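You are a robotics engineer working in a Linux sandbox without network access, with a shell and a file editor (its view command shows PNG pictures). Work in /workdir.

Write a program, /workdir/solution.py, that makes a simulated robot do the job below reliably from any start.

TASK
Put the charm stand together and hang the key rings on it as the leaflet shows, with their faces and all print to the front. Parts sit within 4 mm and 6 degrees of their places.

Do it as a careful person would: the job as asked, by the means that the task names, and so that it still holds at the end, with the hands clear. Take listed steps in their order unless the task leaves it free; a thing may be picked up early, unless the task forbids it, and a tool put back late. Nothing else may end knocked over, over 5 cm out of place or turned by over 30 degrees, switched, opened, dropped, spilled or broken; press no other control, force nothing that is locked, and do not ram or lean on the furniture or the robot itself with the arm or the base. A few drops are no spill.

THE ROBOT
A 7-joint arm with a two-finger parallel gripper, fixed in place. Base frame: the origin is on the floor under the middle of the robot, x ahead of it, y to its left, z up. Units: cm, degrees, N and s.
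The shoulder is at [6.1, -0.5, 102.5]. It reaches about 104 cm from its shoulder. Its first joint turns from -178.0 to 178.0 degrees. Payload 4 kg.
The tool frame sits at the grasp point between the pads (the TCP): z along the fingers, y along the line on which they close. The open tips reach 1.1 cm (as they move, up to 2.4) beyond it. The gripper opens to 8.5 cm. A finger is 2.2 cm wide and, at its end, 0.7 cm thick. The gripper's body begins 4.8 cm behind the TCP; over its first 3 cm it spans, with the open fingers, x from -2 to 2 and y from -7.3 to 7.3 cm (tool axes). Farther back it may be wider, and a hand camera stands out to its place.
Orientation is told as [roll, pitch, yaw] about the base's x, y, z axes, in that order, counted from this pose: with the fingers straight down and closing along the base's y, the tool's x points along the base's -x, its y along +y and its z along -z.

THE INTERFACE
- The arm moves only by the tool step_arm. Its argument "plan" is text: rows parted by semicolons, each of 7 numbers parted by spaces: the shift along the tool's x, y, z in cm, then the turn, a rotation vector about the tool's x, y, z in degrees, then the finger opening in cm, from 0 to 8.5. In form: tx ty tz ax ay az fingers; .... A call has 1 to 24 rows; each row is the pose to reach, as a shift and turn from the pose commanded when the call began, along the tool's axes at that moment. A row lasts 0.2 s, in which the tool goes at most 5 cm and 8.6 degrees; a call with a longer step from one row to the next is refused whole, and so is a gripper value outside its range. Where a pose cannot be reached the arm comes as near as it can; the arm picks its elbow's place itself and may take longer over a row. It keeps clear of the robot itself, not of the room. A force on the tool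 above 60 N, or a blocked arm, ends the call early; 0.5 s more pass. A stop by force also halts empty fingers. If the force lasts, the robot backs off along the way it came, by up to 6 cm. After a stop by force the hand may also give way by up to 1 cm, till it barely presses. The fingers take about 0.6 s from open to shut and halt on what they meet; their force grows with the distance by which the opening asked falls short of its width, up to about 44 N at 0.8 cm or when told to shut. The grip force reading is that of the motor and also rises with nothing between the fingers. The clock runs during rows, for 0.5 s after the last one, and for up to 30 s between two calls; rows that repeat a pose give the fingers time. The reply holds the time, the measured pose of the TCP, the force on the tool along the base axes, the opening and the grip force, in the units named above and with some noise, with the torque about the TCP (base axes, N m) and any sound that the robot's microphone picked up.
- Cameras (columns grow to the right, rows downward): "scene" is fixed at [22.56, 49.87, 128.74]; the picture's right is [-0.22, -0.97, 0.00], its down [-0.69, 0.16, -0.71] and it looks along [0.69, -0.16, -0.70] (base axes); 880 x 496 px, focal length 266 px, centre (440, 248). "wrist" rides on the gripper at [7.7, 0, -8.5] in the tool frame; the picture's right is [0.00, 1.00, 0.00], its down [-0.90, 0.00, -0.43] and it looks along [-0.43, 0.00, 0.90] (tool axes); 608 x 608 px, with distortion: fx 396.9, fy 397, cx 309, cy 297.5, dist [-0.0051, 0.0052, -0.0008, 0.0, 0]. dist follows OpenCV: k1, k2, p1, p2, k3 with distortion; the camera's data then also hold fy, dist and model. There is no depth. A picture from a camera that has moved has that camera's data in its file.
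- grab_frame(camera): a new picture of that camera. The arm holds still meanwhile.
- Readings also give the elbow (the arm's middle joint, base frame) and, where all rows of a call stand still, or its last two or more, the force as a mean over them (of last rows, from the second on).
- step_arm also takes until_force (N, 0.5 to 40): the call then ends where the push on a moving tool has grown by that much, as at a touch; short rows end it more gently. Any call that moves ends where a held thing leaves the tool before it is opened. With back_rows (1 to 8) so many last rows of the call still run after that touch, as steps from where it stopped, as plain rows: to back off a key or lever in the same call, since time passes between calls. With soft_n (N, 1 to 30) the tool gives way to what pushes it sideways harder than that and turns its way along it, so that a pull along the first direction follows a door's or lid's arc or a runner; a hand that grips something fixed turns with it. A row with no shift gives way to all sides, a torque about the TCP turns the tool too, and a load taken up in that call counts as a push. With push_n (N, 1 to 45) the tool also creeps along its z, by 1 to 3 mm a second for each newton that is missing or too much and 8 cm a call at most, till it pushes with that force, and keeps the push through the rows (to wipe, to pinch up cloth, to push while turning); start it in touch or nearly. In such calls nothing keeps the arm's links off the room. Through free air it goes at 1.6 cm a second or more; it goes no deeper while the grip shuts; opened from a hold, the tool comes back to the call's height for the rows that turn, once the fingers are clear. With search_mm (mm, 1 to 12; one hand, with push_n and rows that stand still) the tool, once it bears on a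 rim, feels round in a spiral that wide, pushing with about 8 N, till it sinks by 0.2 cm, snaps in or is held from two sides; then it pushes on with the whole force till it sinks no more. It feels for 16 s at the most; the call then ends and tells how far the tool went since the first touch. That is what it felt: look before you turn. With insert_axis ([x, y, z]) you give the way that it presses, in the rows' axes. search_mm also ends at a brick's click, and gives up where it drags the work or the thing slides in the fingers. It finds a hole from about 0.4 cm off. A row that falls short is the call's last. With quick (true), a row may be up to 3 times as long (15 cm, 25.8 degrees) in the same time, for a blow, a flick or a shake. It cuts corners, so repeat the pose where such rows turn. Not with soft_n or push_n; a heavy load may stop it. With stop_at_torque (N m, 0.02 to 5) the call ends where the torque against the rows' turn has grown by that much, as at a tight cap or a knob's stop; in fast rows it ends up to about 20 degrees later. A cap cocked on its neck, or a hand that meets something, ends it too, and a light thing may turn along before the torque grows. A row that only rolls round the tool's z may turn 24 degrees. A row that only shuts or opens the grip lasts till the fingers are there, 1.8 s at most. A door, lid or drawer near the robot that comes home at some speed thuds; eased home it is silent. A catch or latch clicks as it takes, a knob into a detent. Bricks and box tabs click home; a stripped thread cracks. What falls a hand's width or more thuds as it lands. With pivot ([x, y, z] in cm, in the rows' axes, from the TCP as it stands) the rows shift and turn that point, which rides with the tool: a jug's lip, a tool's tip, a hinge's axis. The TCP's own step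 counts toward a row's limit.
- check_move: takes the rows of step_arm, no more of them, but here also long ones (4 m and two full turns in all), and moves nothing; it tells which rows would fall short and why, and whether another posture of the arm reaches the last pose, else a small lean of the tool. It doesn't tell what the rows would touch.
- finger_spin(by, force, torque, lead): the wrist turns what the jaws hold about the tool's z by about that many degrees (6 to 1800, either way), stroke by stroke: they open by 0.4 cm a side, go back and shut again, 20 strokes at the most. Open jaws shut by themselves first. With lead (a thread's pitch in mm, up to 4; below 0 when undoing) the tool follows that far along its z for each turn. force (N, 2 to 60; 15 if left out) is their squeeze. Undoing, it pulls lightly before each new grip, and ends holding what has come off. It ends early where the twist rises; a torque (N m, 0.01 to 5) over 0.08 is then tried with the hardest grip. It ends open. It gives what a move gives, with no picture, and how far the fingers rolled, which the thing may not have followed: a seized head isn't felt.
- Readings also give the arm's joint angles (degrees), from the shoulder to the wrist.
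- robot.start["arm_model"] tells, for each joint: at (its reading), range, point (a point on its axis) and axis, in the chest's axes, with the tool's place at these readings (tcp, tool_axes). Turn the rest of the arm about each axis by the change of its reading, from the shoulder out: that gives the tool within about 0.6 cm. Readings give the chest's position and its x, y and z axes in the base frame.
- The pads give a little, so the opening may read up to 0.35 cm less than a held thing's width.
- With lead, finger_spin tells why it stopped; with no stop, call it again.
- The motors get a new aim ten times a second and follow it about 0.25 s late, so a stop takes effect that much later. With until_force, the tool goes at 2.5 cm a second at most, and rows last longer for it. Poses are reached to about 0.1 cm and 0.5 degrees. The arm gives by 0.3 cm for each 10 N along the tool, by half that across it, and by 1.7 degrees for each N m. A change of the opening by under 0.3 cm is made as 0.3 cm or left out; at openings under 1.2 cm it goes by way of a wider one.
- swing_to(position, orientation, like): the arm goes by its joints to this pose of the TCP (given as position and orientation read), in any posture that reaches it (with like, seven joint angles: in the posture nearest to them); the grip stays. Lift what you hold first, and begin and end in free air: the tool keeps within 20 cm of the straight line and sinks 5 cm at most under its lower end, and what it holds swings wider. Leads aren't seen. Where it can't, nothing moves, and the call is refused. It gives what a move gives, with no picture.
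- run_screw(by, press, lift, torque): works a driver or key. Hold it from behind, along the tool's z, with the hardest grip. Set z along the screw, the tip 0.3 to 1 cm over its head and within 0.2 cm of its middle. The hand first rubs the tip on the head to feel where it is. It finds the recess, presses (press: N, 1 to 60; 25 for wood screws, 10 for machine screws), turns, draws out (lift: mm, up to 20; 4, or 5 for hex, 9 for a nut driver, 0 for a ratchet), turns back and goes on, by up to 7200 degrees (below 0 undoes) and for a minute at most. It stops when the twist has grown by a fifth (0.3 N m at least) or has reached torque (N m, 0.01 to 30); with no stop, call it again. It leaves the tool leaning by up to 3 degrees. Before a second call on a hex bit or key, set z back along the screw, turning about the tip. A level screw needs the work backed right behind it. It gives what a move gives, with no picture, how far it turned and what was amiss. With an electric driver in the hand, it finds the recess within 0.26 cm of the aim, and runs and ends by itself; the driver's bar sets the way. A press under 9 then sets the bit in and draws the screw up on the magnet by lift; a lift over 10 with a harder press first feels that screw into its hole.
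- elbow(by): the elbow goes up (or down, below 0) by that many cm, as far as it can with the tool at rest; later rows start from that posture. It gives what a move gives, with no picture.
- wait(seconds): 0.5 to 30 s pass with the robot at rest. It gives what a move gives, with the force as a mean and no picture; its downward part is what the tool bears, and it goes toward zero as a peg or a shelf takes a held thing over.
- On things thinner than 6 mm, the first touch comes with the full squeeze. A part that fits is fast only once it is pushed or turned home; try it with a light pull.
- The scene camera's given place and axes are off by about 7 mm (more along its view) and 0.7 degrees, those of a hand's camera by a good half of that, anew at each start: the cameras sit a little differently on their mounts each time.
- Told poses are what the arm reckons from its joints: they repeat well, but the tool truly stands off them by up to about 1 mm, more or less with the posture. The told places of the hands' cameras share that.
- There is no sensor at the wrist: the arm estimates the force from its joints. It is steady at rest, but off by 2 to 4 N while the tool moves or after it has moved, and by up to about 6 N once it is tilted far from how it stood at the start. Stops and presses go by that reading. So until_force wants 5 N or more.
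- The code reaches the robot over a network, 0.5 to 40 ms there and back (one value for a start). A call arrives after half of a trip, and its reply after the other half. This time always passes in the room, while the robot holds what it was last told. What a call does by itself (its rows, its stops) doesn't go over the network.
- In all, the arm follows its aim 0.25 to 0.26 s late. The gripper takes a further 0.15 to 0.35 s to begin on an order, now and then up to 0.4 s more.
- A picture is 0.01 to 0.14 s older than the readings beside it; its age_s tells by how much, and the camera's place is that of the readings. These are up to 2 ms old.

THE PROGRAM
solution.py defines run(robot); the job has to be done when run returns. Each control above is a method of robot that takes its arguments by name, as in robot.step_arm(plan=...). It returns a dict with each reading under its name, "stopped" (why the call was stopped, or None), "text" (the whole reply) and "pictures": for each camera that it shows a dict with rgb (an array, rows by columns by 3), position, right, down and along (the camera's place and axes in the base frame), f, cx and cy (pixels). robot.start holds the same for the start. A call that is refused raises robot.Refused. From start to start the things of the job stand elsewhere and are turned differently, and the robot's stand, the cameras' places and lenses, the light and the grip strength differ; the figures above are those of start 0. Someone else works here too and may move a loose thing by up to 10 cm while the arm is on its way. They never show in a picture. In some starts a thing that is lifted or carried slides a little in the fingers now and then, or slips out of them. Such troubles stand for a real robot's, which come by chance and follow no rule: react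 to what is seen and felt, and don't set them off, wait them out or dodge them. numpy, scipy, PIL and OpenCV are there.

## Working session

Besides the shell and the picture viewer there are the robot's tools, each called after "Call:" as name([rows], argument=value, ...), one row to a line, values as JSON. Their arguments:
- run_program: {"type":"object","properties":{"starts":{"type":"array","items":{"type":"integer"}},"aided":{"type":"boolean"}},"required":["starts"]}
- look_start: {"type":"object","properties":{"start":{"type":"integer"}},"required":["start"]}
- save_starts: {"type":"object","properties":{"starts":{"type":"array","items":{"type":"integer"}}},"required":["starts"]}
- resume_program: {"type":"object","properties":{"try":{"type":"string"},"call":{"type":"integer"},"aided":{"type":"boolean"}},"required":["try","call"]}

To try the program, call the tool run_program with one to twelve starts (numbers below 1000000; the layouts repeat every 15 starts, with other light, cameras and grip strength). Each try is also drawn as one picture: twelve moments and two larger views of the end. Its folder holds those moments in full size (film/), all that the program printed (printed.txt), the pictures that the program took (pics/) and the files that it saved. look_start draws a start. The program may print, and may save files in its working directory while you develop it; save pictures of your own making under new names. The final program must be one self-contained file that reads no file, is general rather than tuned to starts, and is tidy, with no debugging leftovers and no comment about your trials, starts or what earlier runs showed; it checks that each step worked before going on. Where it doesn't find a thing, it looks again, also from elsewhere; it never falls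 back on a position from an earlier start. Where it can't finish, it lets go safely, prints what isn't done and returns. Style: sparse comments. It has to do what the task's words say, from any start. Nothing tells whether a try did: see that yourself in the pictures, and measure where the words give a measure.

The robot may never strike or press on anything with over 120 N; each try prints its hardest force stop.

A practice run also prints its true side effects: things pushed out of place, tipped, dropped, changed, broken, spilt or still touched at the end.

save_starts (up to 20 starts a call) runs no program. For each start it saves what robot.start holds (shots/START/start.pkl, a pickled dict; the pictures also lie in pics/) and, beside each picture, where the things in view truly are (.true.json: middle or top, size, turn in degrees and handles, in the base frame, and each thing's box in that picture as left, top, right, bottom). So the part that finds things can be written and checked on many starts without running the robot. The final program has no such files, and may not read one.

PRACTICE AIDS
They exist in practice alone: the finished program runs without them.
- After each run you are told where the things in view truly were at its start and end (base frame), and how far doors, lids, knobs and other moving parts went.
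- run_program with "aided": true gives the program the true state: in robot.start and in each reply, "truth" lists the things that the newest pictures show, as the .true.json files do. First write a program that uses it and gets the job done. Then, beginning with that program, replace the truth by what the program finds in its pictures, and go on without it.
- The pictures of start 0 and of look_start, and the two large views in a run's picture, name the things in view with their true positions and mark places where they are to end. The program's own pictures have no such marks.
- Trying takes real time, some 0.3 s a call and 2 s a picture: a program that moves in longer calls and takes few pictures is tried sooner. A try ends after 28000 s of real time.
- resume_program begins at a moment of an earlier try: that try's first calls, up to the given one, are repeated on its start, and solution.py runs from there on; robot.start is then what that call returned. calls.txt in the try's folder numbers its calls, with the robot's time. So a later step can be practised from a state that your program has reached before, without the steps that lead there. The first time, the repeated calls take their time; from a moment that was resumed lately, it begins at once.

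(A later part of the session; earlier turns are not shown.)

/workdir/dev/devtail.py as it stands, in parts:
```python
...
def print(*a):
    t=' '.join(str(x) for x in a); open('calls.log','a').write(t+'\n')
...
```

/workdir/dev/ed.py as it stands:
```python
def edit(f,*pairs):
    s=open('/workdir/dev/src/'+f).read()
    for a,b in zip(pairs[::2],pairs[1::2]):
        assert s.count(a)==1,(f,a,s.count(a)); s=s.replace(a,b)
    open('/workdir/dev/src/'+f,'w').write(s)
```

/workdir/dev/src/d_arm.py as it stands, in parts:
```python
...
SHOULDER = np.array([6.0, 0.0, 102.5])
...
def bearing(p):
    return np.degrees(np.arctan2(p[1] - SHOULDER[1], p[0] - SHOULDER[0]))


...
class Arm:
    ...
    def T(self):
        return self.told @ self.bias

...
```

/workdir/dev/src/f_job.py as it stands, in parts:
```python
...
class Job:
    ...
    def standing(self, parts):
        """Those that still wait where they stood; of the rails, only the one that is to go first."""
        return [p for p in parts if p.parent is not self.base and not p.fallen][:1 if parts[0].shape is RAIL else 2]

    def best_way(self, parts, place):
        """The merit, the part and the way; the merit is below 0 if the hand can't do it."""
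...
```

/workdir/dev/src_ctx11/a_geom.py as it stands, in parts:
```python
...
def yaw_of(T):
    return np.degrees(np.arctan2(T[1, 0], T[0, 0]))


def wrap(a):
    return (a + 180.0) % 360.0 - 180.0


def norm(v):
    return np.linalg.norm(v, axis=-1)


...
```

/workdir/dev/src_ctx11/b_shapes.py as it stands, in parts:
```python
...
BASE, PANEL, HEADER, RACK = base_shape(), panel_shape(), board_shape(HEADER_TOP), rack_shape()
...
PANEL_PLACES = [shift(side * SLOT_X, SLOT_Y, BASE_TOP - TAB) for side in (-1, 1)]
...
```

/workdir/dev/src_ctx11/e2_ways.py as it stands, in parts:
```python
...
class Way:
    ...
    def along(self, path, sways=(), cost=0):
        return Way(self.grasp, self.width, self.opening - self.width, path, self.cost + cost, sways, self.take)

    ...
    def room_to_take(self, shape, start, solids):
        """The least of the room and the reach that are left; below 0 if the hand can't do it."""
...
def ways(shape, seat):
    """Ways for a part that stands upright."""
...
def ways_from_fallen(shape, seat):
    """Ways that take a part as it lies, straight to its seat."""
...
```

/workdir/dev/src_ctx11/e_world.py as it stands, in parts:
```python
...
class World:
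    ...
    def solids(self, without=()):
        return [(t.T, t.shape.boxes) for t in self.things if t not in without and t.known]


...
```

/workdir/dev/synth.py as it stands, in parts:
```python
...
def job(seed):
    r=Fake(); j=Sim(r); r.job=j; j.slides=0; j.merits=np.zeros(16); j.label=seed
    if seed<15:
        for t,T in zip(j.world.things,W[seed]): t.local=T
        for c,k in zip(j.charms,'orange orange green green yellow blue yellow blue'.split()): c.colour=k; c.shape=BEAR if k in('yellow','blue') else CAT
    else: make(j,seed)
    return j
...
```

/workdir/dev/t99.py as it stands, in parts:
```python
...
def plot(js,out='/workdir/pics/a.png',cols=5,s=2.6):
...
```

```bash
cd /workdir && sed -n 1,330p dev/src/f_job.py
```

```text
# ---------------------------------------------------------------- the job

LOOKOUTS = [(55, 42, 124, 35), (30, 36, 122, 25), (30, 60, 126, 42), (8, 62, 126, 42), (0, 45, 122, 32)]
DETOURS = [(0, 0, 0, 0), (9, -5, 4, 3), (-9, 4, -3, -4)]
SLIPS = steps_grid(x=(-0.1, 0, 0.1), z=np.arange(-4, 0.6, 0.1), b=np.arange(-10, 10.1))
TWISTS = steps_grid(y=np.arange(-0.9, 1.0, 0.1), b=(-2.5, 0, 2.5), c=np.arange(-30, 31, 3))
JOLTS = steps_grid(**dict.fromkeys('xyz', np.arange(-0.45, 0.5, 0.15)))
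MISFITS = steps_grid(x=np.arange(-0.6, 0.7, 0.2), y=np.arange(-0.6, 0.7, 0.2), z=np.arange(0, 1.7, 0.2), b=(-4, -2, 0, 2, 4))
SCANT, BRUSH = 0.03, -0.29
CHARM_COLOURS = ('orange', 'yellow', 'green', 'blue')


def lookout(azimuth, radius, height, tilt):
    return aim_eye(SHOULDER * (1, 1, 0) + heading(azimuth) * radius + Z * height, azimuth, tilt)


class Job:
    def __init__(self, robot):
        self.arm, self.world = Arm(robot), World()
        add = self.world.add
        self.base = add('base', BASE)
        self.panel_block, self.board_block = add('panel holder', PANEL_BLOCK), add('rail holder', BOARD_BLOCK)
        self.tag_block, self.rack = add('tag holder', TAG_BLOCK), add('key ring holder', RACK)
        self.panels = [add('side panel', PANEL, T, self.panel_block) for T in PANEL_SEATS]
        self.boards = [add(name, shape, T, self.board_block) for name, shape, T in
                       zip(('rail', 'rail', 'header'), (RAIL, RAIL, HEADER), BOARD_SEATS)]
        self.tag = add('price tag', TAG, TAG_SEAT, self.tag_block)
        self.dishes = [add(colour + ' dish', DISH, colour=colour) for colour in ('pink', 'green')]
        self.charms = [add('key ring', CAT, shift(x, y, 0.4), self.rack) for x, y in RACK_SLOTS]
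        self.leaflet = add('leaflet', LEAFLET)
        self.pots = [add('pot', POT, colour=colour) for colour in ('pink', 'teal')]
        self.sites = [self.base, self.panel_block, self.board_block, self.tag_block, self.rack]
        self.parts = [*self.panels, *self.boards, *self.dishes, self.tag, *self.charms]
        self.load, self.way, self.held, self.home, self.laying = None, None, None, None, False

    # ---- seeing

    def find(self, root, plan):
        shape, rest, yaws, where, others = self.world.whole(root), flat(0, 0, 0), range(0, 360, 3), 1.0, ()
        if root is self.leaflet:
            rest, yaws, where = LEAFLET_REST, range(-120, 0, 2), norm(plan.grid - SHOULDER[:2]) > 72
        elif root.colour:
            tint = plan.mean(TABLE + root.shape.P[0, 2], lambda v, uv: v.sample(uv, tinted(v, root.colour)))
            P = np.dstack([plan.grid, np.full(tint.shape, TABLE + 2)])
            others = self.world.solids([root])
            patch = cv2.blur(tint, (11, 11)) - 1.3 * cv2.blur(tint, (35, 35))
            yaws, where = [0], np.maximum(patch, 0) * (distances(others, P, 0) > 1)
        guesses = plan.guesses(shape, rest, yaws, 6, where)
        if root in (self.rack, self.tag_block):
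            guesses = [T for T in both_ways(guesses) if T[:3, 1] @ (T[:3, 3] - SHOULDER) > 0]
        if root is self.leaflet:
            guesses = [T @ shift(x) for T in guesses for x in (-3, 0, 3)]
        return best_fit(plan.views, shape, guesses, {DISH: 0.38, POT: 0.3}.get(root.shape, 0.5), others)

    def sort_charms(self, views):
        """Two key rings of each colour, told by the order of their hues."""
        hues = []
        for charm in self.charms:
            P = carry(charm.T, list(itertools.product((-1.4, -1.1, -0.8, 0.8, 1.1, 1.4), (-0.2, 0, 0.2), (2, 2.4, 2.8))))
            colours = np.concatenate([v.sample(uv)[v.open_at(uv)] for v, uv in [(v, v.project(P)) for v in views]])
            hue, strength, _ = cv2.cvtColor(colours[None] / 255, cv2.COLOR_RGB2HSV)[0].T
            hues.append(np.median((hue[strength >= np.median(strength)] + 30) % 360))
        for rank, i in enumerate(np.argsort(hues)):
            self.charms[i].colour = CHARM_COLOURS[rank // 2]
            self.charms[i].name = self.charms[i].colour + ' key ring'
            self.charms[i].shape = BEAR if self.charms[i].colour in ('yellow', 'blue') else CAT
        debug('hues', np.round(hues), [c.colour for c in self.charms])

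    def overview(self, attempt):
        """Pictures of the whole table, from other places at each attempt."""
        arm, views = self.arm, []
        if self.load is None:
            arm.grip = 8.5
        self.rise()
        arm.repose(self.perch(), 0)
        for spot in np.add(LOOKOUTS, DETOURS[attempt]) + np.multiply((0, 8, 8, 0), self.load is not None):
            self.travel(raised(lookout(*spot), 0))
            views.append(arm.picture())
        return views

    def close_views(self, middle, distance, eyes):
        """Pictures from three sides, not those of the `eyes` so far, that show the most of what lies round `middle`."""
        solids, options, chosen = self.world.solids(), [], []
        around = middle + steps_grid(x=(-5, 0, 5), y=(-5, 0, 5), z=[1])[:, :3]
        for side, tilt, d in itertools.product(range(-45, 46, 15), (20, 35, 50, 65, 80), (distance, distance - 5)):
            back = -aim(middle, bearing(middle) + side, tilt)[:3, :3] @ LENS[:3, :3] @ (0, -0.2, 0.98)
            T = aim_eye(middle + d * back, bearing(middle) + side, tilt)
            if reach_margin(T) > 1 and carry(T, -WRIST_BACK * Z)[0] > 0 and clearance(solids, hand_balls(8.5), [T])[0] > 3:
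                hidden = np.any([blocked(middle + d * back, around, *solid) for solid in solids], 0).mean()
                options.append((hidden + abs(side) / 500 + tilt / 300 + (d < distance) / 20, middle + d * back, T))
        for _ in range(min(3, len(options))):
            _, eye, T = min(options, key=lambda o: o[0] - min([0.5] + [norm(o[1] - e) / distance for e in eyes]))
            eyes.append(eye)
            chosen.append(T)
        self.arm.grip, views = 8.5, []
        for T in sorted(chosen, key=lambda T: bearing(T[:3, 3])):
            with contextlib.suppress(Trouble):
                self.travel(T)
                views.append(self.arm.picture())
        return views

    def survey(self):
        arm = self.arm
        arm.move(raised(arm.T, 116))
        for attempt in range(len(DETOURS)):
            views = self.overview(attempt)
            if arm.lens is None:
                arm.mount, arm.lens = calibrate(views)
            if arm.lens is not None:
                self.take_stock(views, [t for t in self.world.things if t.parent is None])
                if all(t.known for t in self.sites + self.parts):
                    self.sort_charms(views)
                    for part in self.parts:
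                        part.tint = tint_of(views, part.shape, part.T, self.world.solids([part]))
                    return arm.picture()
        raise Trouble('these were not found: ' + ', '.join(t.name for t in self.sites + self.dishes if not t.known))

    def take_stock(self, views, roots):
        plan = Plan(views)
        for root in roots:
            T = self.find(root, plan)
            if T is not None:
                root.local, root.lost = T, False
            debug('found', root.name, None if T is None else (T[:3, 3].round(2), round(yaw_of(T), 1)))

    def seek(self):
        """Finds the things that aren't where they were; a holder that isn't found has lost its parts."""
        for attempt in range(len(DETOURS)):
            lost = [site for site in self.sites if site.lost]
            if lost:
                self.take_stock(self.overview(attempt), lost)
        if self.base.lost:
            raise Trouble('the base is not found')
        for part in self.parts:
            if part.parent in self.sites and part.parent.lost:
                self.lose(part)
        for site in self.sites:
            site.lost = False
        for part in self.parts:
            if part.lost and self.load is None:
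                self.locate(part)

    def whereabouts(self, part):
        """Places to look for a part: where it was last, under that, and wherever else its colour shows."""
        likeliest, last = (carry(T, part.shape.middle) for T in (part.hints[0], part.T))
        if likeliest[2] > TABLE + 8:
            yield likeliest
        yield from [np.r_[last[:2], TABLE + 1]] * 2
        plan, radius = Plan(self.overview(0)), part.shape.radius
        like = plan.mean(TABLE + 1, lambda v, uv: v.sample(uv, likeness(v, part.tint, radius / 2)))
        like = cv2.blur(like, (int(radius / plan.cell),) * 2) * (np.abs(norm(plan.grid - SHOULDER[:2]) - 66) < 28)
        for thing in self.parts:
            if thing.known:
                like *= box_distance(np.dstack([plan.grid, 0 * like + thing.T[2, 3]]), thing.T, thing.shape.boxes) > 2
        for _, xy in plan.peaks(like, 4, 14):
            yield np.r_[xy, TABLE + 1]

    def align(self, views, middle):
        """Makes the pictures agree with one another by the holders round `middle`."""
        world = self.world
        near = sorted(self.sites, key=lambda site: norm(site.T[:3, 3] - middle))[:3]
        frames = register(views, [(world.whole(site), site.T, world.solids(world.family(site))) for site in near])
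        for site, T in zip(near, frames):
            site.local = T

    def locate(self, part):
        shape, world, eyes = part.shape, self.world, []
        for middle in self.whereabouts(part):
            views = self.close_views(middle, 24 + shape.radius, eyes)
            if not views:
                continue
            self.align(views, middle)
            T = find_fallen(views, shape, part.tint, middle, [t for t in world.things if t.known], part.hints)
            if T is not None:
                part.local = T @ frame(R=turn(Z * -yaw_of(T) * T[2, 2] * (shape is DISH)))
                debug('located', part.name, carry(T, shape.middle).round(1), 'axes up', T[2, :3].round(2))
                part.lost, part.fallen, part.hints = False, True, []
                return
        part.lost, part.local = False, None
        raise Trouble('the %s is not found' % part.name)

    def lose(self, part, *hints):
        part.put(part.T)
        part.place, part.lost, part.hints = None, True, [*hints, part.T]

    def look(self, root):
        """Updates where a thing stands, with all that it carries."""
        view = self.arm.picture()
        others = self.world.solids([t for t in self.world.family(root) if not t.hung])
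        axes = frame(carry(root.T, root.shape.middle * (root in self.parts)))
        if root.fallen:
            T, fit = hunt([view], root.shape, root.T, (0.05, 0.05, 0.03, 0.1, 0.1, 0.2), JOLTS, others, axes, 0.6)
        else:
            T, fit = hunt([view], self.world.whole(root), root.T, (0.7, 0.7, 0.1, 0.1, 0.1, 2), NUDGES, others, axes, 0.58)
        debug('look', root.name, gap(root.T, T).round(2), round(fit.share, 2), fit.seen)
        if fit.share < (0.3 if span([root.T, T])[-1] < 0.7 and not root.fallen else 0.5):
            root.lost = True
            if root in self.parts:
                self.lose(root)
            raise Trouble('the %s is not where it was' % root.name)
        root.local, root.lost = T, False
        return view

    def examine(self, part, views):
        """Updates how a part sits on what carries it; False if it isn't seen there."""
        if part.hung:
            part.local = part.place @ shift(y=-0.3)
            axes, spread, steps = part.T @ shift(z=RING_Z + RING_R), (0.08, 0.4, 0.02, 0.4, 2, 8), TWISTS
        else:
            axes, spread, steps = part.T @ frame(part.shape.middle), (0.3, 0.3, 0.3, 2, 2, 2), MISFITS
        T, fit = hunt(views, part.shape, part.T, spread, steps, self.world.solids([part]), axes, 0.78)
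        debug('seen', part.name, (gap(part.T, T) if part.place is None else misfit(part.shape, self.base.T @ part.place, T)).round(2), round(fit.share, 2), fit.seen)
        if fit.share > 0.55 and part.place is not None:
            part.put(T, self.base)
            if part.seated() and not part.hung:
                part.local = part.place
        return fit.share > 0.55

    def look_at_load(self, view):
        """Finds how the load sits in the fingers: it can slide and turn between the pads, mostly downwards."""
        part = self.load
        pads = view.tool @ shift(z=tip_reach(view.width) - 1)
        across = np.cross(pads[:3, 1], Z - 0.01 * pads[:3, 2])
        across /= norm(across)
        axes = frame(pads[:3, 3], np.c_[across, pads[:3, 1], np.cross(across, pads[:3, 1])])
        if part in self.boards:
            T, fit = settle([view], part.shape, view.tool @ self.held, (0.08, 0.03, 0.15, 0.2, 0.4, 0.2), axes=axes)
        if part not in self.boards or fit.share < 0.55:
            slips = SLIPS if part in self.panels + self.boards else SLIPS[SLIPS[:, 2] > -1.7]
            T, fit = hunt([view.unmasked()], part.shape, view.tool @ self.held, (0.08, 0.03, 0.4, 0.2, 1.5, 0.2), slips, (), axes)
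        d = gap(axes, T @ inv(view.tool @ self.held) @ axes)
        debug('load', d.round(2), round(fit.share, 2), fit.seen, round(self.arm.width, 2))
        if fit.share < 0.55:
            debug('! load unseen')
            return
        part.local = inv(view.tool) @ T
        if norm(d[:3]) > 0.3 or abs(d[4]) > 2.5:
            debug('SLID')
            self.held = part.local

    # ---- planning

    def steps(self):
        """The leaflet's steps: the parts that may be used, and the place."""
        steps = [(self.panels, place) for place in PANEL_PLACES[::-1]]
        steps += list(zip((self.boards[1::-1], self.boards[1::-1], self.boards[2:]), BOARD_PLACES))
        steps += [([dish], DISH_PLACES[dish.colour]) for dish in self.dishes] + [([self.tag], TAG_PLACE)]
        return steps + [([c for c in self.charms if c.colour == colour], place) for colour, place in CHARM_PLACES]

    def standing(self, parts):
        """Those that still wait where they stood; of the rails, only the one that is to go first."""
        return [p for p in parts if p.parent is not self.base and not p.fallen][:1 if parts[0].shape is RAIL else 2]

    def best_way(self, parts, place):
        """The merit, the part and the way; the merit is below 0 if the hand can't do it."""
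        best = -np.inf, None, None
        for part in parts:
            solids, options = self.world.solids([part]), list(ways(part.shape, place))
            if part.fallen:
                options += ways_from_fallen(part.shape, place)
            for way in sorted(options, key=lambda way: way.cost):
                if best[0] < way.merit(1.5):
                    room = way.room_to_take(part.shape, part.T, solids) - 2 * self.has_failed(part, way)
                    if best[0] < way.merit(room):
                        room = min(room, way.room_to_set(self.base.T, solids))
                        best = max(best, (way.merit(room), part, way), key=lambda option: option[0])
        return best

    @staticmethod
    def has_failed(part, way):
        return sum(np.allclose(way.take, take) for take in part.missed) > (part.parent is not None)

    def best_rest(self, part, site):
        """The merit, a way to lay a part down better on that site, and how it will lie there."""
        solids, shape = self.world.solids([part]), part.shape
        takes = [(way, way.room_to_take(shape, part.T, solids)) for way in holds(shape) if not self.has_failed(part, way)]
        best = -np.inf, None, None
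        for choice in rests(shape):
            if best[0] > SCANT or any(span([site.T @ lying, part.T])[-1] < 8 for _, lying in choice):
                break
            for (loose, lying), (hold, room) in itertools.product(choice, takes):
                if hold.merit(room) > max(best[0], BRUSH):
                    way = hold.along(straight_down(loose))
                    merit = way.merit(min(room, way.room_to_set(site.T, solids), way.room_to_open(site.T, solids)))
                    best = max(best, (merit, way, lying), key=lambda option: option[0])
        return best

    def prospects(self, base):
        """The merit of each step if the base stood there."""
        saved = [(t, t.parent, t.local) for t in self.world.things]
        self.base.local, merits = base, []
        for parts, place in self.steps():
            value, part, way = self.best_way(self.standing(parts), place)
            part.parent, part.local = self.base, place
            merits.append(value)
        for thing, parent, local in saved:
            thing.parent, thing.local = parent, local
        return np.array(merits)

    # ---- moving

    def route(self, start, goal, load=None, grasp=None):
        balls = hand_balls(max(self.arm.width, self.arm.grip))
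        if load is not None:
            P = carry(load.local if grasp is None else inv(grasp), load.shape.outline)
            balls = np.r_[balls, np.c_[P, 0 * P[:, 0]]]
        return route(self.world.solids([load]), balls, start, goal)

    def ease(self, q, waypoints):
        """1 if the arm can follow the waypoints from that posture well off its limits and the things; less if not."""
        chain = self.arm.chain
        poses = path_poses(waypoints, 3)
        angles, joints = (a[len(poses) > 3:] for a in chain.follow(q, poses))
        limits = np.minimum(angles - chain.range[:, 0], chain.range[:, 1] - angles)[:, [0, 1, 2, 4, 5, 6]].min()
        forearm = np.array([joints[:, 3] * t + joints[:, 5] * (1 - t) for t in np.linspace(0, 1, 8)])
        room = distances(self.world.solids(), forearm, 5.5).min()
        return min(1, limits / 15, room / 3, (joints[:, 3, 2].min() - 95) / 12)

    def perch(self):
        return lookout(bearing(self.arm.T[:3, 3]), 54, 126 + 8 * (self.load is not None), 36)

    def rise(self):
        """Takes the hand up above everything, by the way that is easiest on the joints."""
        arm, perch = self.arm, self.perch()
        if arm.T[2, 3] < perch[2, 3] - 2:
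            untwisted = frame(perch[:3, 3], turn_between(arm.T[:3, 2], perch[:3, 2]) @ arm.T[:3, :3])
            goals = [raised(between(arm.T, perch, t), perch[2, 3] - 1) for t in (0.7, 0.4, 0.1)] + [untwisted]
            routes = [[arm.T, *self.route(arm.T, T, self.load)] for T in [perch, *goals] if reach_margin(T) > 0]
```

```bash
cd /workdir && sed -n 331,660p dev/src/f_job.py; nproc
```

```text
            best = max(routes, key=lambda way: min(0.5, self.ease(arm.q, way)) + 9 * arm.reaches(path_poses(way, 3)))
            arm.move(*best[1:], rest=3)
        if arm.T[2, 3] < perch[2, 3] - 8:
            raise Trouble('the arm was stopped on its way up')

    def limber(self, waypoints, enough=1.0):
        """Changes the arm's posture, high above the table, if the waypoints ahead ask for it."""
        arm, perch, options = self.arm, self.perch(), []

        def ahead(T):
            return [T, *self.route(T, waypoints[0], self.load), *waypoints]

        path = ahead(arm.T)
        now = self.ease(arm.q, path) if arm.reaches(path_poses(path, 3)) else -0.3
        for hub in (perch, raised(frame(perch[:3, 3], waypoints[0][:3, :3]), 0)):
            if max([now] + [1.5 * option[0] for option in options]) < enough and reach_margin(hub) > 0:
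                path, postures = ahead(hub), arm.chain.postures(hub)
                options += [(self.ease(q, path) - 0.15 * (q[5] < 0), hub, kind) for kind, q in enumerate(postures)]
        options = sorted([option for option in options if option[0] > now + 0.1], key=lambda option: -option[0])
        debug('ease', round(now, 2), np.round([o[0] for o in options[:5]], 2)) if now < 0 or options else 0
        for _, hub, kind in options[:5]:
            self.rise()
            if arm.repose(hub, kind) and arm.reaches(path_poses(ahead(arm.T), 3)):
                return
            debug('! posture')

    def travel(self, goal, *then):
        self.limber([goal, *then], 0.15)
        if not self.arm.move(*self.route(self.arm.T, goal, self.load), rest=3):
            raise Trouble('the arm was stopped on its way')

    # ---- the base

    def turn_base(self):
        """Slides the base round till its front is towards the robot and all its places can be reached."""
        for _ in range(6):
            slides = Slides(self.base.T, self.world.solids([self.base]))
            goals = list(slides.goals(6))
            worth = [np.minimum(self.prospects(slides.frame(goal)), 0.6).sum() - 0.05 * i for i, goal in enumerate(goals)]
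            legs = slides.legs(goals[np.argmax(worth)]) if goals else []
            debug('slide', np.round(worth, 2), [len(p) for _, p in legs])
            if not legs or (abs(wrap(yaw_of(self.base.T) - yaw_of(legs[-1][1][-1]))) < 25
                            and np.minimum(self.prospects(self.base.T), 0.6).sum() > max(worth) - 0.1):
                return
            self.slide(*legs[0])

    def slide(self, grasp, path):
        arm, base = self.arm, self.base
        arm.grip = WALL_OPENING
        hover = shift(z=5) @ grasp
        self.limber([path[0] @ hover] + [T @ grasp for T in path] + [path[-1] @ hover])
        self.travel(base.T @ hover)
        self.look(base)
        entry = shift(np.sign(grasp[0, 3]) * ((WALL_OPENING - WALL) / 2 - 0.13)) @ grasp
        arm.move(base.T @ shift(z=WALL_DEPTH + 0.8) @ entry, step=2)
        self.look(base)
        arm.move(base.T @ shift(z=WALL_DEPTH + 0.5) @ entry)
        arm.move(base.T @ entry, step=0.4, until_force=10)
        if gap(base.T, arm.T @ inv(entry))[2] < 0.3:
            arm.fingers(0)
            arm.picture()
            if abs(arm.width - WALL) < 0.4 and norm(gap(path[0], base.T)[:3]) < 1:
                arm.move(*[T @ grasp for T in path[1:]], step=1.0, angle=3)
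                base.local = arm.T @ inv(grasp)
            arm.fingers(WALL + 0.4)
        arm.move(shift(z=5) @ arm.T, step=1.5)
        self.look(base)

    # ---- the parts

    def grip(self, part, way):
        arm, planned = self.arm, part.T
        arm.grip = way.opening
        part.missed.append(way.take)
        self.travel(part.T @ way.standoff, *way.taking(part.T))
        view = self.look(part.root)
        if norm(gap(planned, part.T)[:3]) > 1:
            part.missed.pop()
            raise Trouble('the %s has moved' % part.name)
        standoff, _, take, _ = way.taking(part.T)
        arm.move(standoff, take, step=1.5, until_force=12)
        reached = span([arm.T, take])[-1] < 0.8
        if reached:
            arm.fingers(0)
        if not reached or abs(arm.width - way.width) > 0.45:
            arm.fingers(way.opening)
            arm.move(standoff, step=1.5)
            if part.parent is None or not self.examine(part, [view, arm.picture()]):
                self.lose(part)
            raise Trouble('the %s was not gripped' % part.name)
        d = gap(np.eye(4), inv(arm.T) @ part.T @ way.take)
        debug('held', d.round(2), arm.width)
        self.home = part.T
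        part.parent, part.local, part.place, part.missed = arm, nudge(d * (1, 0, 1, 0, 1, 0)) @ inv(way.grasp), None, []
        self.load, self.held, self.way, arm.span = part, part.local, way, arm.width

    def take(self, part, way, site, laying=False):
        taking, setting, self.laying = way.taking(part.T), way.setting(site.T), laying
        self.limber([*taking, *self.route(taking[-1], setting[0], part, way.grasp), *setting])
        self.grip(part, way)
        self.lift()

    def lift(self):
        arm, part = self.arm, self.load
        goal = part.T[2, 3] + 3.5
        for _ in range(3):
            if goal - part.T[2, 3] > 0.5:
                arm.move(shift(z=goal - part.T[2, 3]) @ arm.T, step=1.0, until_force=25)
                self.look_at_load(arm.picture())

    def holding(self, T, site=None):
        """The tool's frame that brings the load to T in the frame of a site, by default the base."""
        return (site or self.base).T @ T @ inv(self.load.local)

    def sight(self):
        self.look_at_load(self.look(self.base))

    def lower(self, part, way):
        """Lowers the part into its seat; where it catches, it is rocked about under a light pressure."""
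        arm, place = self.arm, way.path[-1]

        def above(T):
            return gap(self.base.T @ T, part.T)[2]

        if above(way.path[2]) > -0.5:
            arm.move(self.holding(way.path[2]), step=0.7, until_force=8)
        for T in [T for T in way.path[3:-1] if above(T) > -0.5] + [shift(z=-0.4) @ place]:
            sways, last = way.sways, np.inf
            while not arm.move(self.holding(T), step=0.4, angle=2, until_force=7, free=False):
                debug('off', gap(self.base.T @ place, part.T).round(2))
                stuck, last = above(T) > last - 0.4, above(T)
                if above(place) < (way.doubt if stuck else 0.35):
                    return True
                sways = sways[1:] if stuck else way.sways
                if not sways:
                    return False
                arm.rows([self.holding(shift(z=last - 0.15) @ T @ nudge(d)) for d in sways[0]], free=False)
        debug('off free', gap(self.base.T @ place, part.T).round(2))
        with contextlib.suppress(Trouble):
            self.look(self.base)
            return norm(gap(self.base.T @ place, part.T)[:2]) < 1
        return False

    def hang(self, part, way):
        return all(self.arm.move(self.holding(T), step=0.8, until_force=8) for T in way.path[2:])

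    def insert(self, part, way):
        return (self.hang if part in self.charms else self.lower)(part, way)

    def deliver(self, part, way):
        arm = self.arm
        self.travel(*map(self.holding, way.path))
        self.sight()
        for _ in range(3):
            arm.move(self.holding(way.path[1]), step=1.0)
            self.sight()
            if self.insert(part, way):
                return
            debug('! again')
        arm.move(self.holding(way.path[1]), step=1.0)
        raise Trouble('the %s does not go in' % part.name)

    def release(self, parent, local):
        arm, part = self.arm, self.load
        part.parent, part.local, self.load, arm.span = parent, local, None, 0
        arm.fingers(self.way.release)
        arm.move(arm.T @ shift(z=-STANDOFF), step=1.5)

    def lay_anew(self, part, way, site, lying):
        """Lays a fallen part down where, and so that, it is better to take."""
        arm = self.arm
        debug('RELAY', part.name, way.width, carry(way.grasp, Z * 2).round(1), way.grasp[:3, 2].round(2), lying[:3, 1:3].T.round(1).tolist())
        way.release = way.opening
        self.take(part, way, site, laying=True)
        self.travel(*[self.holding(T, site) for T in way.path])
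        self.look_at_load(arm.picture())
        arm.move(*[self.holding(T, site) for T in way.path[1:3]], step=1.0, until_force=10)
        arm.move(self.holding(way.path[-1], site), step=0.5, until_force=6)
        self.release(site, lying)
        self.lose(part)
        self.locate(part)

    def fetch(self, parts, place):
        """Takes one of the parts, a fallen one first, in a way that suits the place."""
        for _ in range(5):
            free = [p for p in parts if p.place is None and p.known]
            if not free:
                raise Trouble('there is no %s for it' % parts[0].name)
            standing = self.standing(free)
            merit, part, way = self.best_way([p for p in free if p.fallen] or standing, place)
            if part.fallen and merit < SCANT:
                site = self.base if part in self.panels + self.boards else self.panel_block
                rest_merit, rest_way, lying = self.best_rest(part, site)
                debug('rest', round(rest_merit, 2))
                if rest_merit > (SCANT if standing else max(merit, BRUSH)):
                    self.lay_anew(part, rest_way, site, lying)
                    continue
                if standing:
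                    merit, part, way = self.best_way(standing, place)
            if merit < (BRUSH if part.fallen else 3 * BRUSH):
                if part.fallen:
                    self.lose(part)
                raise Trouble('the %s is where the hand cannot take it' % part.name)
            debug('STEP', part.name, round(merit, 2), 'tilt', round(np.degrees(np.arccos(-way.grasp[2, 2]))), way.width, round(way.cost, 1))
            self.take(part, way, self.base)
            for other in free:
                if other.fallen and other is not part:
                    self.lose(other)
            return
        raise Trouble('the %s does not come to lie right' % parts[0].name)

    def assemble(self, parts, place):
        """One step of the leaflet."""
        part = next((p for p in parts if p.place is place), None)
        again = part is not None
        if again:
            _, part, way = self.best_way([part], place)
            self.grip(part, way)
            self.insert(part, way)
        else:
            if self.load is None:
                self.fetch(parts, place)
            part = self.load
            self.deliver(part, self.way)
        part.place, part.fallen = place, False
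        self.release(self.base, place)
        self.check(part, self.look(self.base))
        if not (part.hung or part.seated(0.7 if again else 0.4)):
            raise Trouble('the %s is not quite in its place' % part.name)

    def check(self, part, view):
        """Finds how a part sits in its place, if need be with a second look."""
        seen_from = inv(self.base.T) @ view.cam
        if self.examine(part, [view]) and (part.hung or part.seated()):
            return
        self.travel(self.viewpoint(part))
        views, part.local = [self.look(self.base), view], part.place
        view.remount(inv(view.told) @ self.base.T @ seen_from)
        if not (self.examine(part, views) or self.examine(part, views[:1])):
            self.lose(part)
            raise Trouble('the %s is not in its place' % part.name)

    def viewpoint(self, part):
        p = carry(part.place, part.shape.middle)
        return self.base.T @ aim_eye(np.array([0.5 * p[0], -22, 0.7 * p[2] + 20]), 90, 62)

    def straighten(self, charm, place):
        """Two finger tips astride the peg push the ring along it to its place, which also squares it."""
        arm, depth = self.arm, -0.08
        if not charm.hung:
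            self.assemble([charm], place)
        for _ in range(7):
            arm.grip = FORK
            self.travel(self.base.T @ place @ shift(y=-3.5) @ RING_PUSH)
            self.check(charm, self.look(self.base))
            _, y, _, _, _, twist = misfit(charm.shape, place, charm.local)
            if abs(y + 0.05) < 0.23 and abs(twist) < 3.3:
                return
            depth = max(depth + 0.08, y + 0.15)
            if depth > 0.35:
                debug('! rehang')
                self.assemble([charm], place)
                depth = -0.08
                continue
            debug('push', round(depth, 2))
            stops = [self.base.T @ place @ shift(y=y) @ RING_PUSH for y in (-1.3, depth, depth - 0.6)]
            arm.move(stops[0], step=1.0, until_force=8)
            arm.move(stops[1], step=0.2, until_force=8)
            arm.move(stops[2], step=0.2, rest=0)
        raise Trouble('the %s does not hang square' % charm.name)

    # ---- the whole

    def let_go(self):
        """Sets the load down where it came from or, failing that, on what lies below."""
        arm, part = self.arm, self.load
        if part is None:
            return
        with contextlib.suppress(Trouble):
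            self.travel(shift(z=4) @ self.home @ inv(part.local))
        with contextlib.suppress(Trouble):
            arm.move(shift(z=TABLE - carry(part.T, part.shape.outline)[:, 2].min()) @ arm.T, step=0.6, until_force=6)
        self.release(None, part.T)
        self.lose(part, self.home)

    def persist(self, step, *args):
        """Does a step; where it goes wrong, looks for what is lost and tries again. False if it stays undone."""
        arm = self.arm
        for attempt in range(7):
            try:
                self.seek()
                step(*args)
                return True
            except (Trouble, arm.robot.Refused) as trouble:
                print('Trouble: %s.' % trouble)
            if arm.slipped:
                part, self.load, arm.span = self.load, None, 0
                debug('! DROP', part.name, part.T[:3, 3].round(1))
                self.lose(part, self.home)
                arm.move(arm.T @ shift(z=-5), shift(z=5) @ arm.T @ shift(z=-5), step=1.5, until_force=15)
            elif attempt in (3, 6) or self.laying:
                self.let_go()
        return False

    def build(self):
        self.survey()
        self.persist(self.turn_base)
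        for parts, place in self.steps():
            if not self.persist(self.assemble, parts, place) and parts[0].shape in (PANEL, RAIL):
                return
            row = [c for c in self.charms if c.place is not None and c.place[2, 3] == place[2, 3]]
            for charm in sorted(row, key=lambda c: c.place[0, 3]) if len(row) == len(PEGS) else ():
                self.persist(self.straighten, charm, charm.place)

    def report(self):
        undone = [part.name for part in self.parts if part.place is None or not part.seated(0.5)]
        print('Not in place: ' + ', '.join(undone) if undone else 'The stand is built and the key rings are hung.')


def run(robot):
    job = Job(robot)
    for stage in (job.build, job.let_go, job.rise):
        try:
            stage()
        except Exception as trouble:
            print('Stopped: %s.' % trouble)
    job.report()
2
```

```bash
cd /workdir/dev && cat t99.py | head -40; cat src/d_arm.py
```

```text
from m1 import *
from PIL import Image,ImageDraw
def plot(js,out='/workdir/pics/a.png',cols=5,s=2.6):
    ims=[]
    for j in js:
        im=Image.new('RGB',(300,290),'white'); d=ImageDraw.Draw(im)
        px=lambda p:(150-(p[1]-22)*s,285-(p[0]-5)*s)
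        d.ellipse([*(np.array(px(SHOULDER))-3),*(np.array(px(SHOULDER))+3)],fill='black')
        for t in j.world.things:
            if t.known:
                for c in t.shape.corners:
                    P=carry(t.T,c)[:,:2]; H=ConvexHull(P+np.random.rand(8,2)*1e-3).vertices
                    d.polygon([px(p) for p in P[H]],outline={'pink':'magenta','green':'green','teal':'cyan'}.get(t.colour,'red' if t is j.base else 'gray'))
        d.line([px(j.base.T[:3,3]),px(carry(j.base.T,(0,-8.5,0)))],fill='red'); d.text((2,2),str(getattr(j,'label','')),fill='black'); d.rectangle([0,0,299,289],outline='black')
        ims.append(np.array(im))
    tile(ims,out,cols)
if __name__=='__main__':
    js=[layout(i) for i in range(15)]
    for i,j in enumerate(js): j.label=i
    plot(js)
    for k,nm in enumerate([t.name for t in js[0].world.things]):
        if js[0].world.things[k].parent is None:
            A=np.array([[bearing(t.T[:3,3]),norm(t.T[:2,3]-SHOULDER[:2]),wrap(yaw_of(t.T)+90-bearing(t.T[:3,3]))] for j in js for t in [j.world.things[k]] if t.known])
            print('%-16s'%nm,len(A),'bearing',A[:,0].min().round(),A[:,0].max().round(),'r',A[:,1].min().round(),A[:,1].max().round(),'skew',A[:,2].min().round(),A[:,2].max().round())


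# ---------------------------------------------------------------- the arm

SHOULDER = np.array([6.0, 0.0, 102.5])
WRIST_BACK, UPPER_ARM, FOREARM = 31.0, 42.08, 31.43
REACH = (24.8, 72.0)
LENS = frame((7.7, 0, -8.45), np.array([[0, -0.9027, -0.4303], [1, 0, 0], [0, -0.4303, 0.9027]]))


def aim(p, azimuth, tilt):
    """Tool frame at p: fingers leaning by `tilt` from straight down towards `azimuth`, camera uppermost."""
    return frame(p, turn(Z * azimuth) @ turn(Y * (180 - tilt)) @ np.diag([-1.0, -1.0, 1.0]))


def aim_eye(eye, azimuth, tilt):
    T = aim((0, 0, 0), azimuth, tilt)
    return frame(eye - carry(T, LENS[:3, 3])) @ T


def bearing(p):
    return np.degrees(np.arctan2(p[1] - SHOULDER[1], p[0] - SHOULDER[0]))


def reach_margin(T):
    """By how much (cm) the arm, elbow up, can take that tool frame; below 0 if it can't."""
    wrist = T[:3, 3] - WRIST_BACK * T[:3, 2] - SHOULDER
    d = norm(wrist)
    way = wrist / d
    up = Z - way * way[2]
    a = np.arccos(np.clip((d * d + FOREARM ** 2 - UPPER_ARM ** 2) / (2 * d * FOREARM), -1, 1))
    bend = np.degrees(np.arccos(np.clip((way * np.cos(a) - up / norm(up) * np.sin(a)) @ T[:3, 2], -1, 1)))
    return min(REACH[1] - d, d - REACH[0], (112 - bend) / 3)


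def between(A, B, t):
    return A @ nudge(gap(A, B) * t)


class Chain:
    """The arm's joints, to foresee the postures that a path leads to."""

    def __init__(self, start):
        model = start['arm_model']
        chest = frame(start['chest position'], np.array(start['chest axes']).T)
        self.at, self.range = np.array(model['at']), np.array(model['range'])
        self.points, self.axes = carry(chest, model['point']), np.array(model['axis']) @ chest[:3, :3].T
        self.tool = chest @ frame(model['tcp'], np.array(model['tool_axes']).T)

    def pose(self, q):
        G, points, axes = np.eye(4), [], []
        for p, axis, angle in zip(self.points, self.axes, q - self.at):
            points.append(carry(G, p))
            axes.append(G[:3, :3] @ axis)
            R = turn(axis * angle)
            G = G @ frame(p - R @ p, R)
        return G @ self.tool, np.array(points), np.array(axes)

    def follow(self, q, poses):
        """Joint angles and points at each pose, as the joints move the least."""
        angles, joints = [], []
        for goal in poses:
            T, points, axes = self.pose(q)
            J = np.r_[np.cross(axes, T[:3, 3] - points).T / 100, axes.T]
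            error = np.r_[(goal[:3, 3] - T[:3, 3]) / 100, np.radians(turn_of(goal[:3, :3] @ T[:3, :3].T))]
            q = q + np.degrees(J.T @ np.linalg.solve(J @ J.T + 1e-4 * np.eye(6), error))
            angles.append(q)
            joints.append(points)
        return np.array(angles), np.array(joints)

    def postures(self, T):
        """Joint angles for T, with the elbow up or some way to either side and the wrist bent either way."""
        found = []
        for side in (0, 0.6, -0.6, 1, -1, 1.3, -1.3):
            q = np.array([bearing(T[:3, 3]) + 60 * side, 40 * abs(side), 70 * side, 95, -40 * side, 60, 10 * side])
            found.append(self.follow(q, [between(self.pose(q)[0], T, min(t, 1)) for t in np.arange(0.1, 1.4, 0.1)])[0][-1])
        return [wrap(q) for q in found] + [wrap(q * (1, 1, 1, 1, 1, -1, 1) + (0, 0, 0, 0, 180, 0, 180)) for q in found]


class Arm:
    """Moves and pictures. `T` is where the tool truly is by the camera's reckoning, `span` the width of its load."""

    def __init__(self, robot):
        self.robot, self.chain = robot, Chain(robot.start)
        self.parent, self.root, self.seat = None, self, np.eye(4)
        self.mount, self.lens, self.bias = np.eye(4), None, np.eye(4)
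        self.note(robot.start)
        self.grip, self.span = min(self.width, 8.5), 0

    def note(self, reading):
        self.told = tool_frame(reading)
        self.aimed = self.told
        self.width = reading['width']
        self.q, self.text = np.array(reading['joint angles'], float), reading['text']
        return reading

    @property
    def T(self):
        return self.told @ self.bias

    @property
    def slipped(self):
        return self.width < self.span - 0.5

    def plan(self, poses):
        """The rows as text; their turns run on beyond half a turn."""
        rows = np.array([[*gap(self.aimed @ self.bias, T), self.grip] for T in poses])
        for before, now in zip(rows[:, 3:6], rows[1:, 3:6]):
            if norm(now - before) > 200:
                now *= 1 - 360 / norm(now)
        return '; '.join(' '.join('%.3f' % v for v in row) for row in rows)

    def reaches(self, poses):
        """Whether the arm, from its present posture, can go through these poses."""
        picks = np.unique(np.linspace(0, len(poses) - 1, 24).round().astype(int))
        try:
            return 'fall short' not in self.robot.check_move(plan=self.plan([poses[i] for i in picks]))['text']
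        except self.robot.Refused:
            return False

    def rows(self, poses, free=True, **options):
        """Rows count from the pose last aimed at; in free air that reckoning is drawn towards the readings."""
        reading = self.note(self.robot.step_arm(plan=self.plan(poses), **options))
        if self.slipped:
            raise Trouble('the load slipped out of the fingers')
        aimed = poses[-1] @ inv(self.bias)
        d = gap(aimed, self.told)
        if not (reading['stopped'] or 'push_n' in options or 'out of reach' in self.text):
            resting = free and len(poses) > 2 and np.allclose(poses[-1], poses[-3])
            self.aimed = between(aimed, self.told, resting * (0.3 if norm(d[:3]) < 0.15 and norm(d[3:]) < 0.55 else 0.9))
        return reading

    def trace(self, waypoints, step, angle):
        """Rows along the waypoints, starting and ending gently."""
        points = [self.aimed @ self.bias, *waypoints]
        gaps = [gap(A, B) for A, B in zip(points, points[1:])]
        ends = np.r_[0, np.cumsum([max(norm(d[:3]) / step, norm(d[3:]) / angle, 1e-6) for d in gaps])]
        pace = np.ones(1)
        while pace.sum() < ends[-1]:
            i = np.arange(len(pace) + 1)
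            pace = np.minimum(1.0, 0.4 * (1 + np.minimum(i, i[::-1])))
        out = []
        for s in np.cumsum(pace) / pace.sum() * ends[-1]:
            k = min(np.searchsorted(ends, s, 'right'), len(gaps)) - 1
            out.append(points[k] @ nudge(gaps[k] * (s - ends[k]) / (ends[k + 1] - ends[k])))
        return out

    def move(self, *waypoints, step=4.0, angle=7.0, rest=2, free=True, **options):
        """True if the move ran to its end."""
        poses = self.trace(waypoints, step, angle)
        poses += poses[-1:] * rest
        while poses:
            count = len(poses) if len(poses) <= 22 else min(22, len(poses) - 4)
            part, poses = poses[:count], poses[count:]
            d = gap(self.aimed @ self.bias, part[0])
            if norm(d[:3]) > 4.9 or norm(d[3:]) > 8.5:
                part.insert(0, part[0] @ nudge(gap(part[0], self.aimed @ self.bias) / 2))
            if self.rows(part, free, **options)['stopped'] or span([self.T, part[-1]])[-1] > 5:
                return False
        return True

    def fingers(self, opening):
        self.grip = opening
        self.rows([self.aimed @ self.bias] * 3, free=False)

    def repose(self, T, kind):
        """Swings to T in that kind of posture, if need be by way of a pose in which the wrist is straight."""
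        azimuth = np.clip(bearing(T[:3, 3]), 0, 35)
        straight = aim(SHOULDER * (1, 1, 0) + 64 * heading(azimuth) + 123 * Z, azimuth, 66)
        last = T, self.chain.postures(T)[kind]
        detour = [(straight, self.q), (straight, self.chain.postures(straight)[kind]), last]
        return self.swing(*last) and np.abs(self.q - last[1])[4:].max() < 90 or all(self.swing(*leg) for leg in detour)

    def swing(self, T, posture):
        """False if the arm finds no way there."""
        orientation = Rotation.from_matrix(T[:3, :3] @ DOWNWARD).as_euler('xyz', degrees=True).tolist()
        try:
            self.note(self.robot.swing_to(position=T[:3, 3].tolist(), orientation=orientation, like=posture.tolist()))
        except self.robot.Refused:
            return False
        return True

    def picture(self):
        view = View(self.robot.grab_frame(camera='wrist')['pictures']['wrist'], self.told, self.width, self.mount)
        if self.lens is not None:
            view.tool = view.cam @ inv(self.lens)
            view.remount(self.mount)
            self.bias = inv(self.told) @ view.tool
        return view
```

```bash
cd /workdir/dev && export OMP_NUM_THREADS=1 && cat > t100.py <<'E'
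from synth import *
from t99 import plot
js=[job(i) for i in list(range(15))+[18,19,20,21,22]]
plot(js)
for j in js:
    B=j.panel_block.T
    out=[]
    for p in j.panels:
        sol=j.world.solids([p]); best=max(((w.room_to_take(PANEL,p.T,sol),round(w.cost)) for w in ways(PANEL,PANEL_PLACES[0])),key=lambda o:(min(o[0],.5),-o[1]))
        out.append('r %.0f room %.2f cost %d'%(norm(p.T[:2,3]-SHOULDER[:2]),*best))
    print(j.label,'r %.0f skew %.0f'%(norm(B[:2,3]-SHOULDER[:2]),wrap(yaw_of(B)+90-bearing(B[:3,3]))),out)
E
python3 t100.py
```

```text
0 r 81 skew 4 ['r 81 room 1.50 cost 0', 'r 81 room 1.50 cost 0']
1 r 72 skew 39 ['r 70 room 1.50 cost 0', 'r 75 room 1.50 cost 0']
2 r 72 skew 34 ['r 70 room 1.50 cost 0', 'r 74 room 1.50 cost 0']
3 r 74 skew 35 ['r 72 room 1.50 cost 0', 'r 77 room 1.50 cost 0']
4 r 80 skew 63 ['r 77 room 1.50 cost 0', 'r 83 room 0.89 cost 64']
5 r 83 skew 55 ['r 80 room 1.50 cost 0', 'r 86 room 0.66 cost 36']
6 r 80 skew 24 ['r 79 room 1.50 cost 0', 'r 82 room 1.50 cost 0']
7 r 80 skew 39 ['r 78 room 1.50 cost 0', 'r 83 room 1.50 cost 0']
8 r 75 skew 39 ['r 73 room 1.50 cost 0', 'r 78 room 1.50 cost 0']
9 r 75 skew 24 ['r 73 room 1.50 cost 0', 'r 77 room 1.50 cost 0']
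10 r 79 skew -0 ['r 79 room 1.50 cost 0', 'r 79 room 1.50 cost 0']
11 r 87 skew 22 ['r 86 room 1.50 cost 0', 'r 89 room 1.50 cost 0']
12 r 75 skew 49 ['r 72 room 1.50 cost 0', 'r 78 room 1.50 cost 0']
13 r 72 skew 44 ['r 70 room 1.50 cost 0', 'r 75 room 1.50 cost 0']
14 r 75 skew 28 ['r 74 room 1.50 cost 0', 'r 77 room 1.50 cost 0']
18 r 82 skew 63 ['r 78 room 1.50 cost 0', 'r 85 room -0.88 cost 64']
19 r 83 skew 66 ['r 79 room 1.02 cost 4', 'r 86 room -3.46 cost 64']
20 r 81 skew 41 ['r 78 room 1.50 cost 0', 'r 83 room 1.50 cost 0']
21 r 76 skew 26 ['r 75 room 1.50 cost 0', 'r 78 room 1.50 cost 0']
22 r 78 skew 71 ['r 75 room 1.07 cost 0', 'r 82 room -2.02 cost 64']
```

View /workdir/pics/a.png

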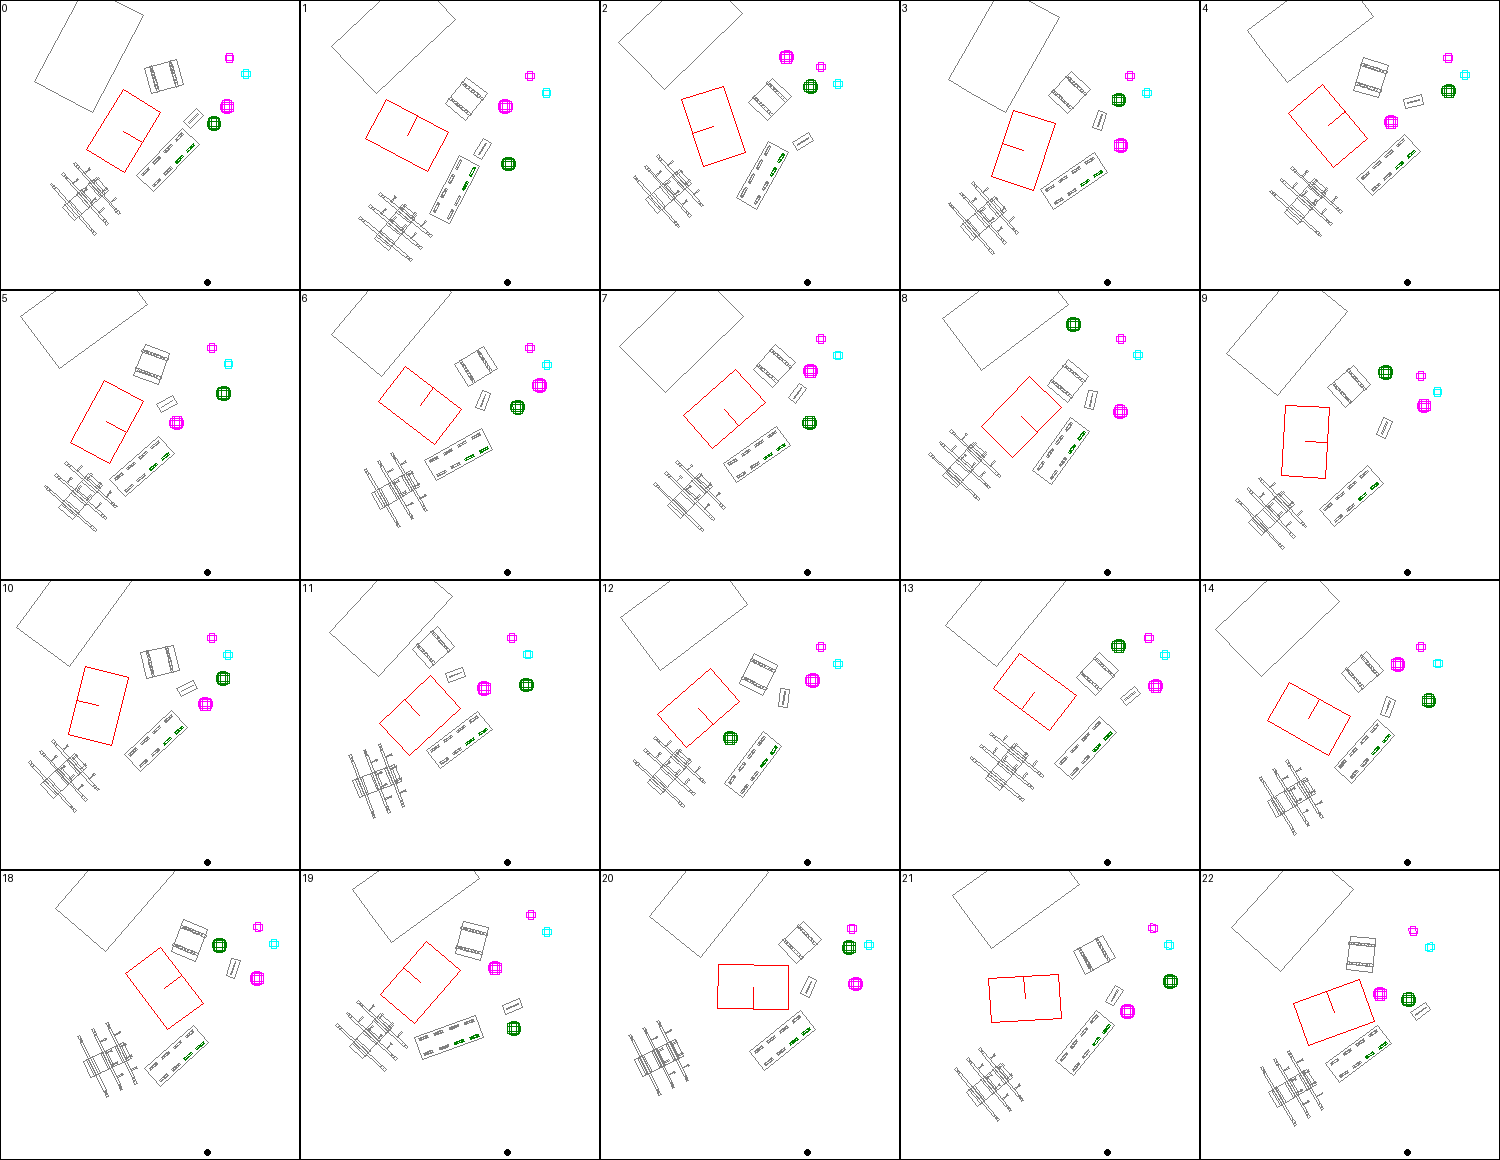

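```bash
cd /workdir/dev && cp -r src src_ctx12 && export OMP_NUM_THREADS=1 && python3 - <<'E'
from ed import edit
edit('src/f_job.py',"""            if part.fallen:
                options += ways_from_fallen(part.shape, place)
""","""            if part.fallen or part in self.panels:
                options += [way.along(way.path, way.sways, 300 * (not part.fallen)) for way in ways_from_fallen(part.shape, place)]
""","value, part, way = self.best_way(self.standing(parts), place)","value, part, _ = self.best_way(self.standing(parts), place)")
E
cat ed.py go.sh; head -20 m1.py; ./go.sh '()' 99; (python3 synth.py 18,19,22,4,5 x > s_a.log 2>&1 &  python3 synth.py 23 30 > s_b.log 2>&1; wait); cat s_a.log s_b.log
```

```text
def edit(f,*pairs):
    s=open('/workdir/dev/src/'+f).read()
    for a,b in zip(pairs[::2],pairs[1::2]):
        assert s.count(a)==1,(f,a,s.count(a)); s=s.replace(a,b)
    open('/workdir/dev/src/'+f,'w').write(s)
#!/bin/bash
# go.sh 'DROPS expr' LAST 'ROWS'
cd /workdir; (cat dev/x11.py; echo "DROPS=lambda rng: $1"; echo "LAST=${2:-99}"; echo "ROWS=${3:-(5,17)}") > /tmp/x.py; python3 dev/build.py /tmp/x.py
import sys,pickle,glob,json,time
sys.path.insert(0,"/workdir/dev")
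debug=lambda *a,**k: None
for _f in sorted(glob.glob('/workdir/dev/src/*.py'),key=lambda f:f.split('/')[-1].replace('2_','z').replace('3_','zz')): exec(compile(open(_f).read(),_f,'exec'))
np.set_printoptions(suppress=True,linewidth=200)
from PIL import Image
def load(run,i,mount=None): return View(pickle.load(open(f'/workdir/runs/{run}/v{i}.pkl','rb'))['pictures']['wrist'],np.eye(4),8.5,mount)
def edge_offsets(items,shape,reach=2.5):
    rows={}
    for v,T,others in items:
        i,found,n,w,_=find_edges(v,shape,T,reach,others)
        if not len(i): continue
        f=lambda d:((v.project(carry(T,shape.P[i]+d))-found)*n).sum(1)
        r=f(0); J=np.stack([(f(e*1e-3)-r)*1e3 for e in np.eye(3)],1)
        for k,e in enumerate(shape.edge[i]): rows.setdefault(e,[]).append((*J[k],r[k],w[k]))
    for e in sorted(rows):
        a=np.array(rows[e]); J,r,w0=a[:,:3],a[:,3],a[:,4]; d=np.zeros(3)
        if w0.sum()<3: continue
        for s in (2,1,.7,.5,.5):
            w=w0/(1+((r+J@d)/s)**2)**2; H=J.T@(J*w[:,None])+np.eye(3)*30; d=-np.linalg.solve(H,J.T@(w*r))
18 BAD 1 slides 1 merit -0.88@1 low 1.4@0 skew 38 [] ['Trouble: the side panel is where the hand cannot take it.'] 31s
19 BAD 1 slides 3 merit -3.46@1 low 2.2@0 skew 43 [] ['Trouble: the side panel is where the hand cannot take it.'] 51s
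22 BAD 1 slides 2 merit -2.02@1 low 1.4@0 skew 38 [] ['Trouble: the side panel is where the hand cannot take it.'] 51s
4 ok 16 slides 1 merit 0.02@1 low 1.3@10 skew 42 [] [] 45s
5 ok 16 slides 1 merit 0.04@1 low 0.4@11 skew 43 [] [] 55s
23 ok 16 slides 1 merit 0.31@2 low 1.4@1 skew 40 [] [] 41s
24 ok 16 slides 3 merit 0.01@1 low 0.4@11 skew 51 [] [] 69s
25 ok 16 slides 1 merit 0.13@10 low 0.4@8 skew 44 [] [] 55s
26 ok 16 slides 1 merit 0.21@2 low 0.4@11 skew 49 [] [] 49s
27 BAD 15 slides 0 merit -3.72@7 low 1.3@10 skew 58 [] ['Trouble: the price tag is where the hand cannot take it.'] 41s
28 BAD 1 slides 1 merit -3.56@1 low 1.4@0 skew 40 [] ['Trouble: the side panel is where the hand cannot take it.'] 19s
29 ok 16 slides 2 merit 0.26@10 low 1.3@10 skew 39 [] [] 57sTraceback (most recent call last):
  File "<stdin>", line 2, in <module>
  File "/workdir/dev/ed.py", line 2, in edit
    s=open('/workdir/dev/src/'+f).read()
      ~~~~^^^^^^^^^^^^^^^^^^^^^^^
FileNotFoundError: [Errno 2] No such file or directory: '/workdir/dev/src/src/f_job.py'
```

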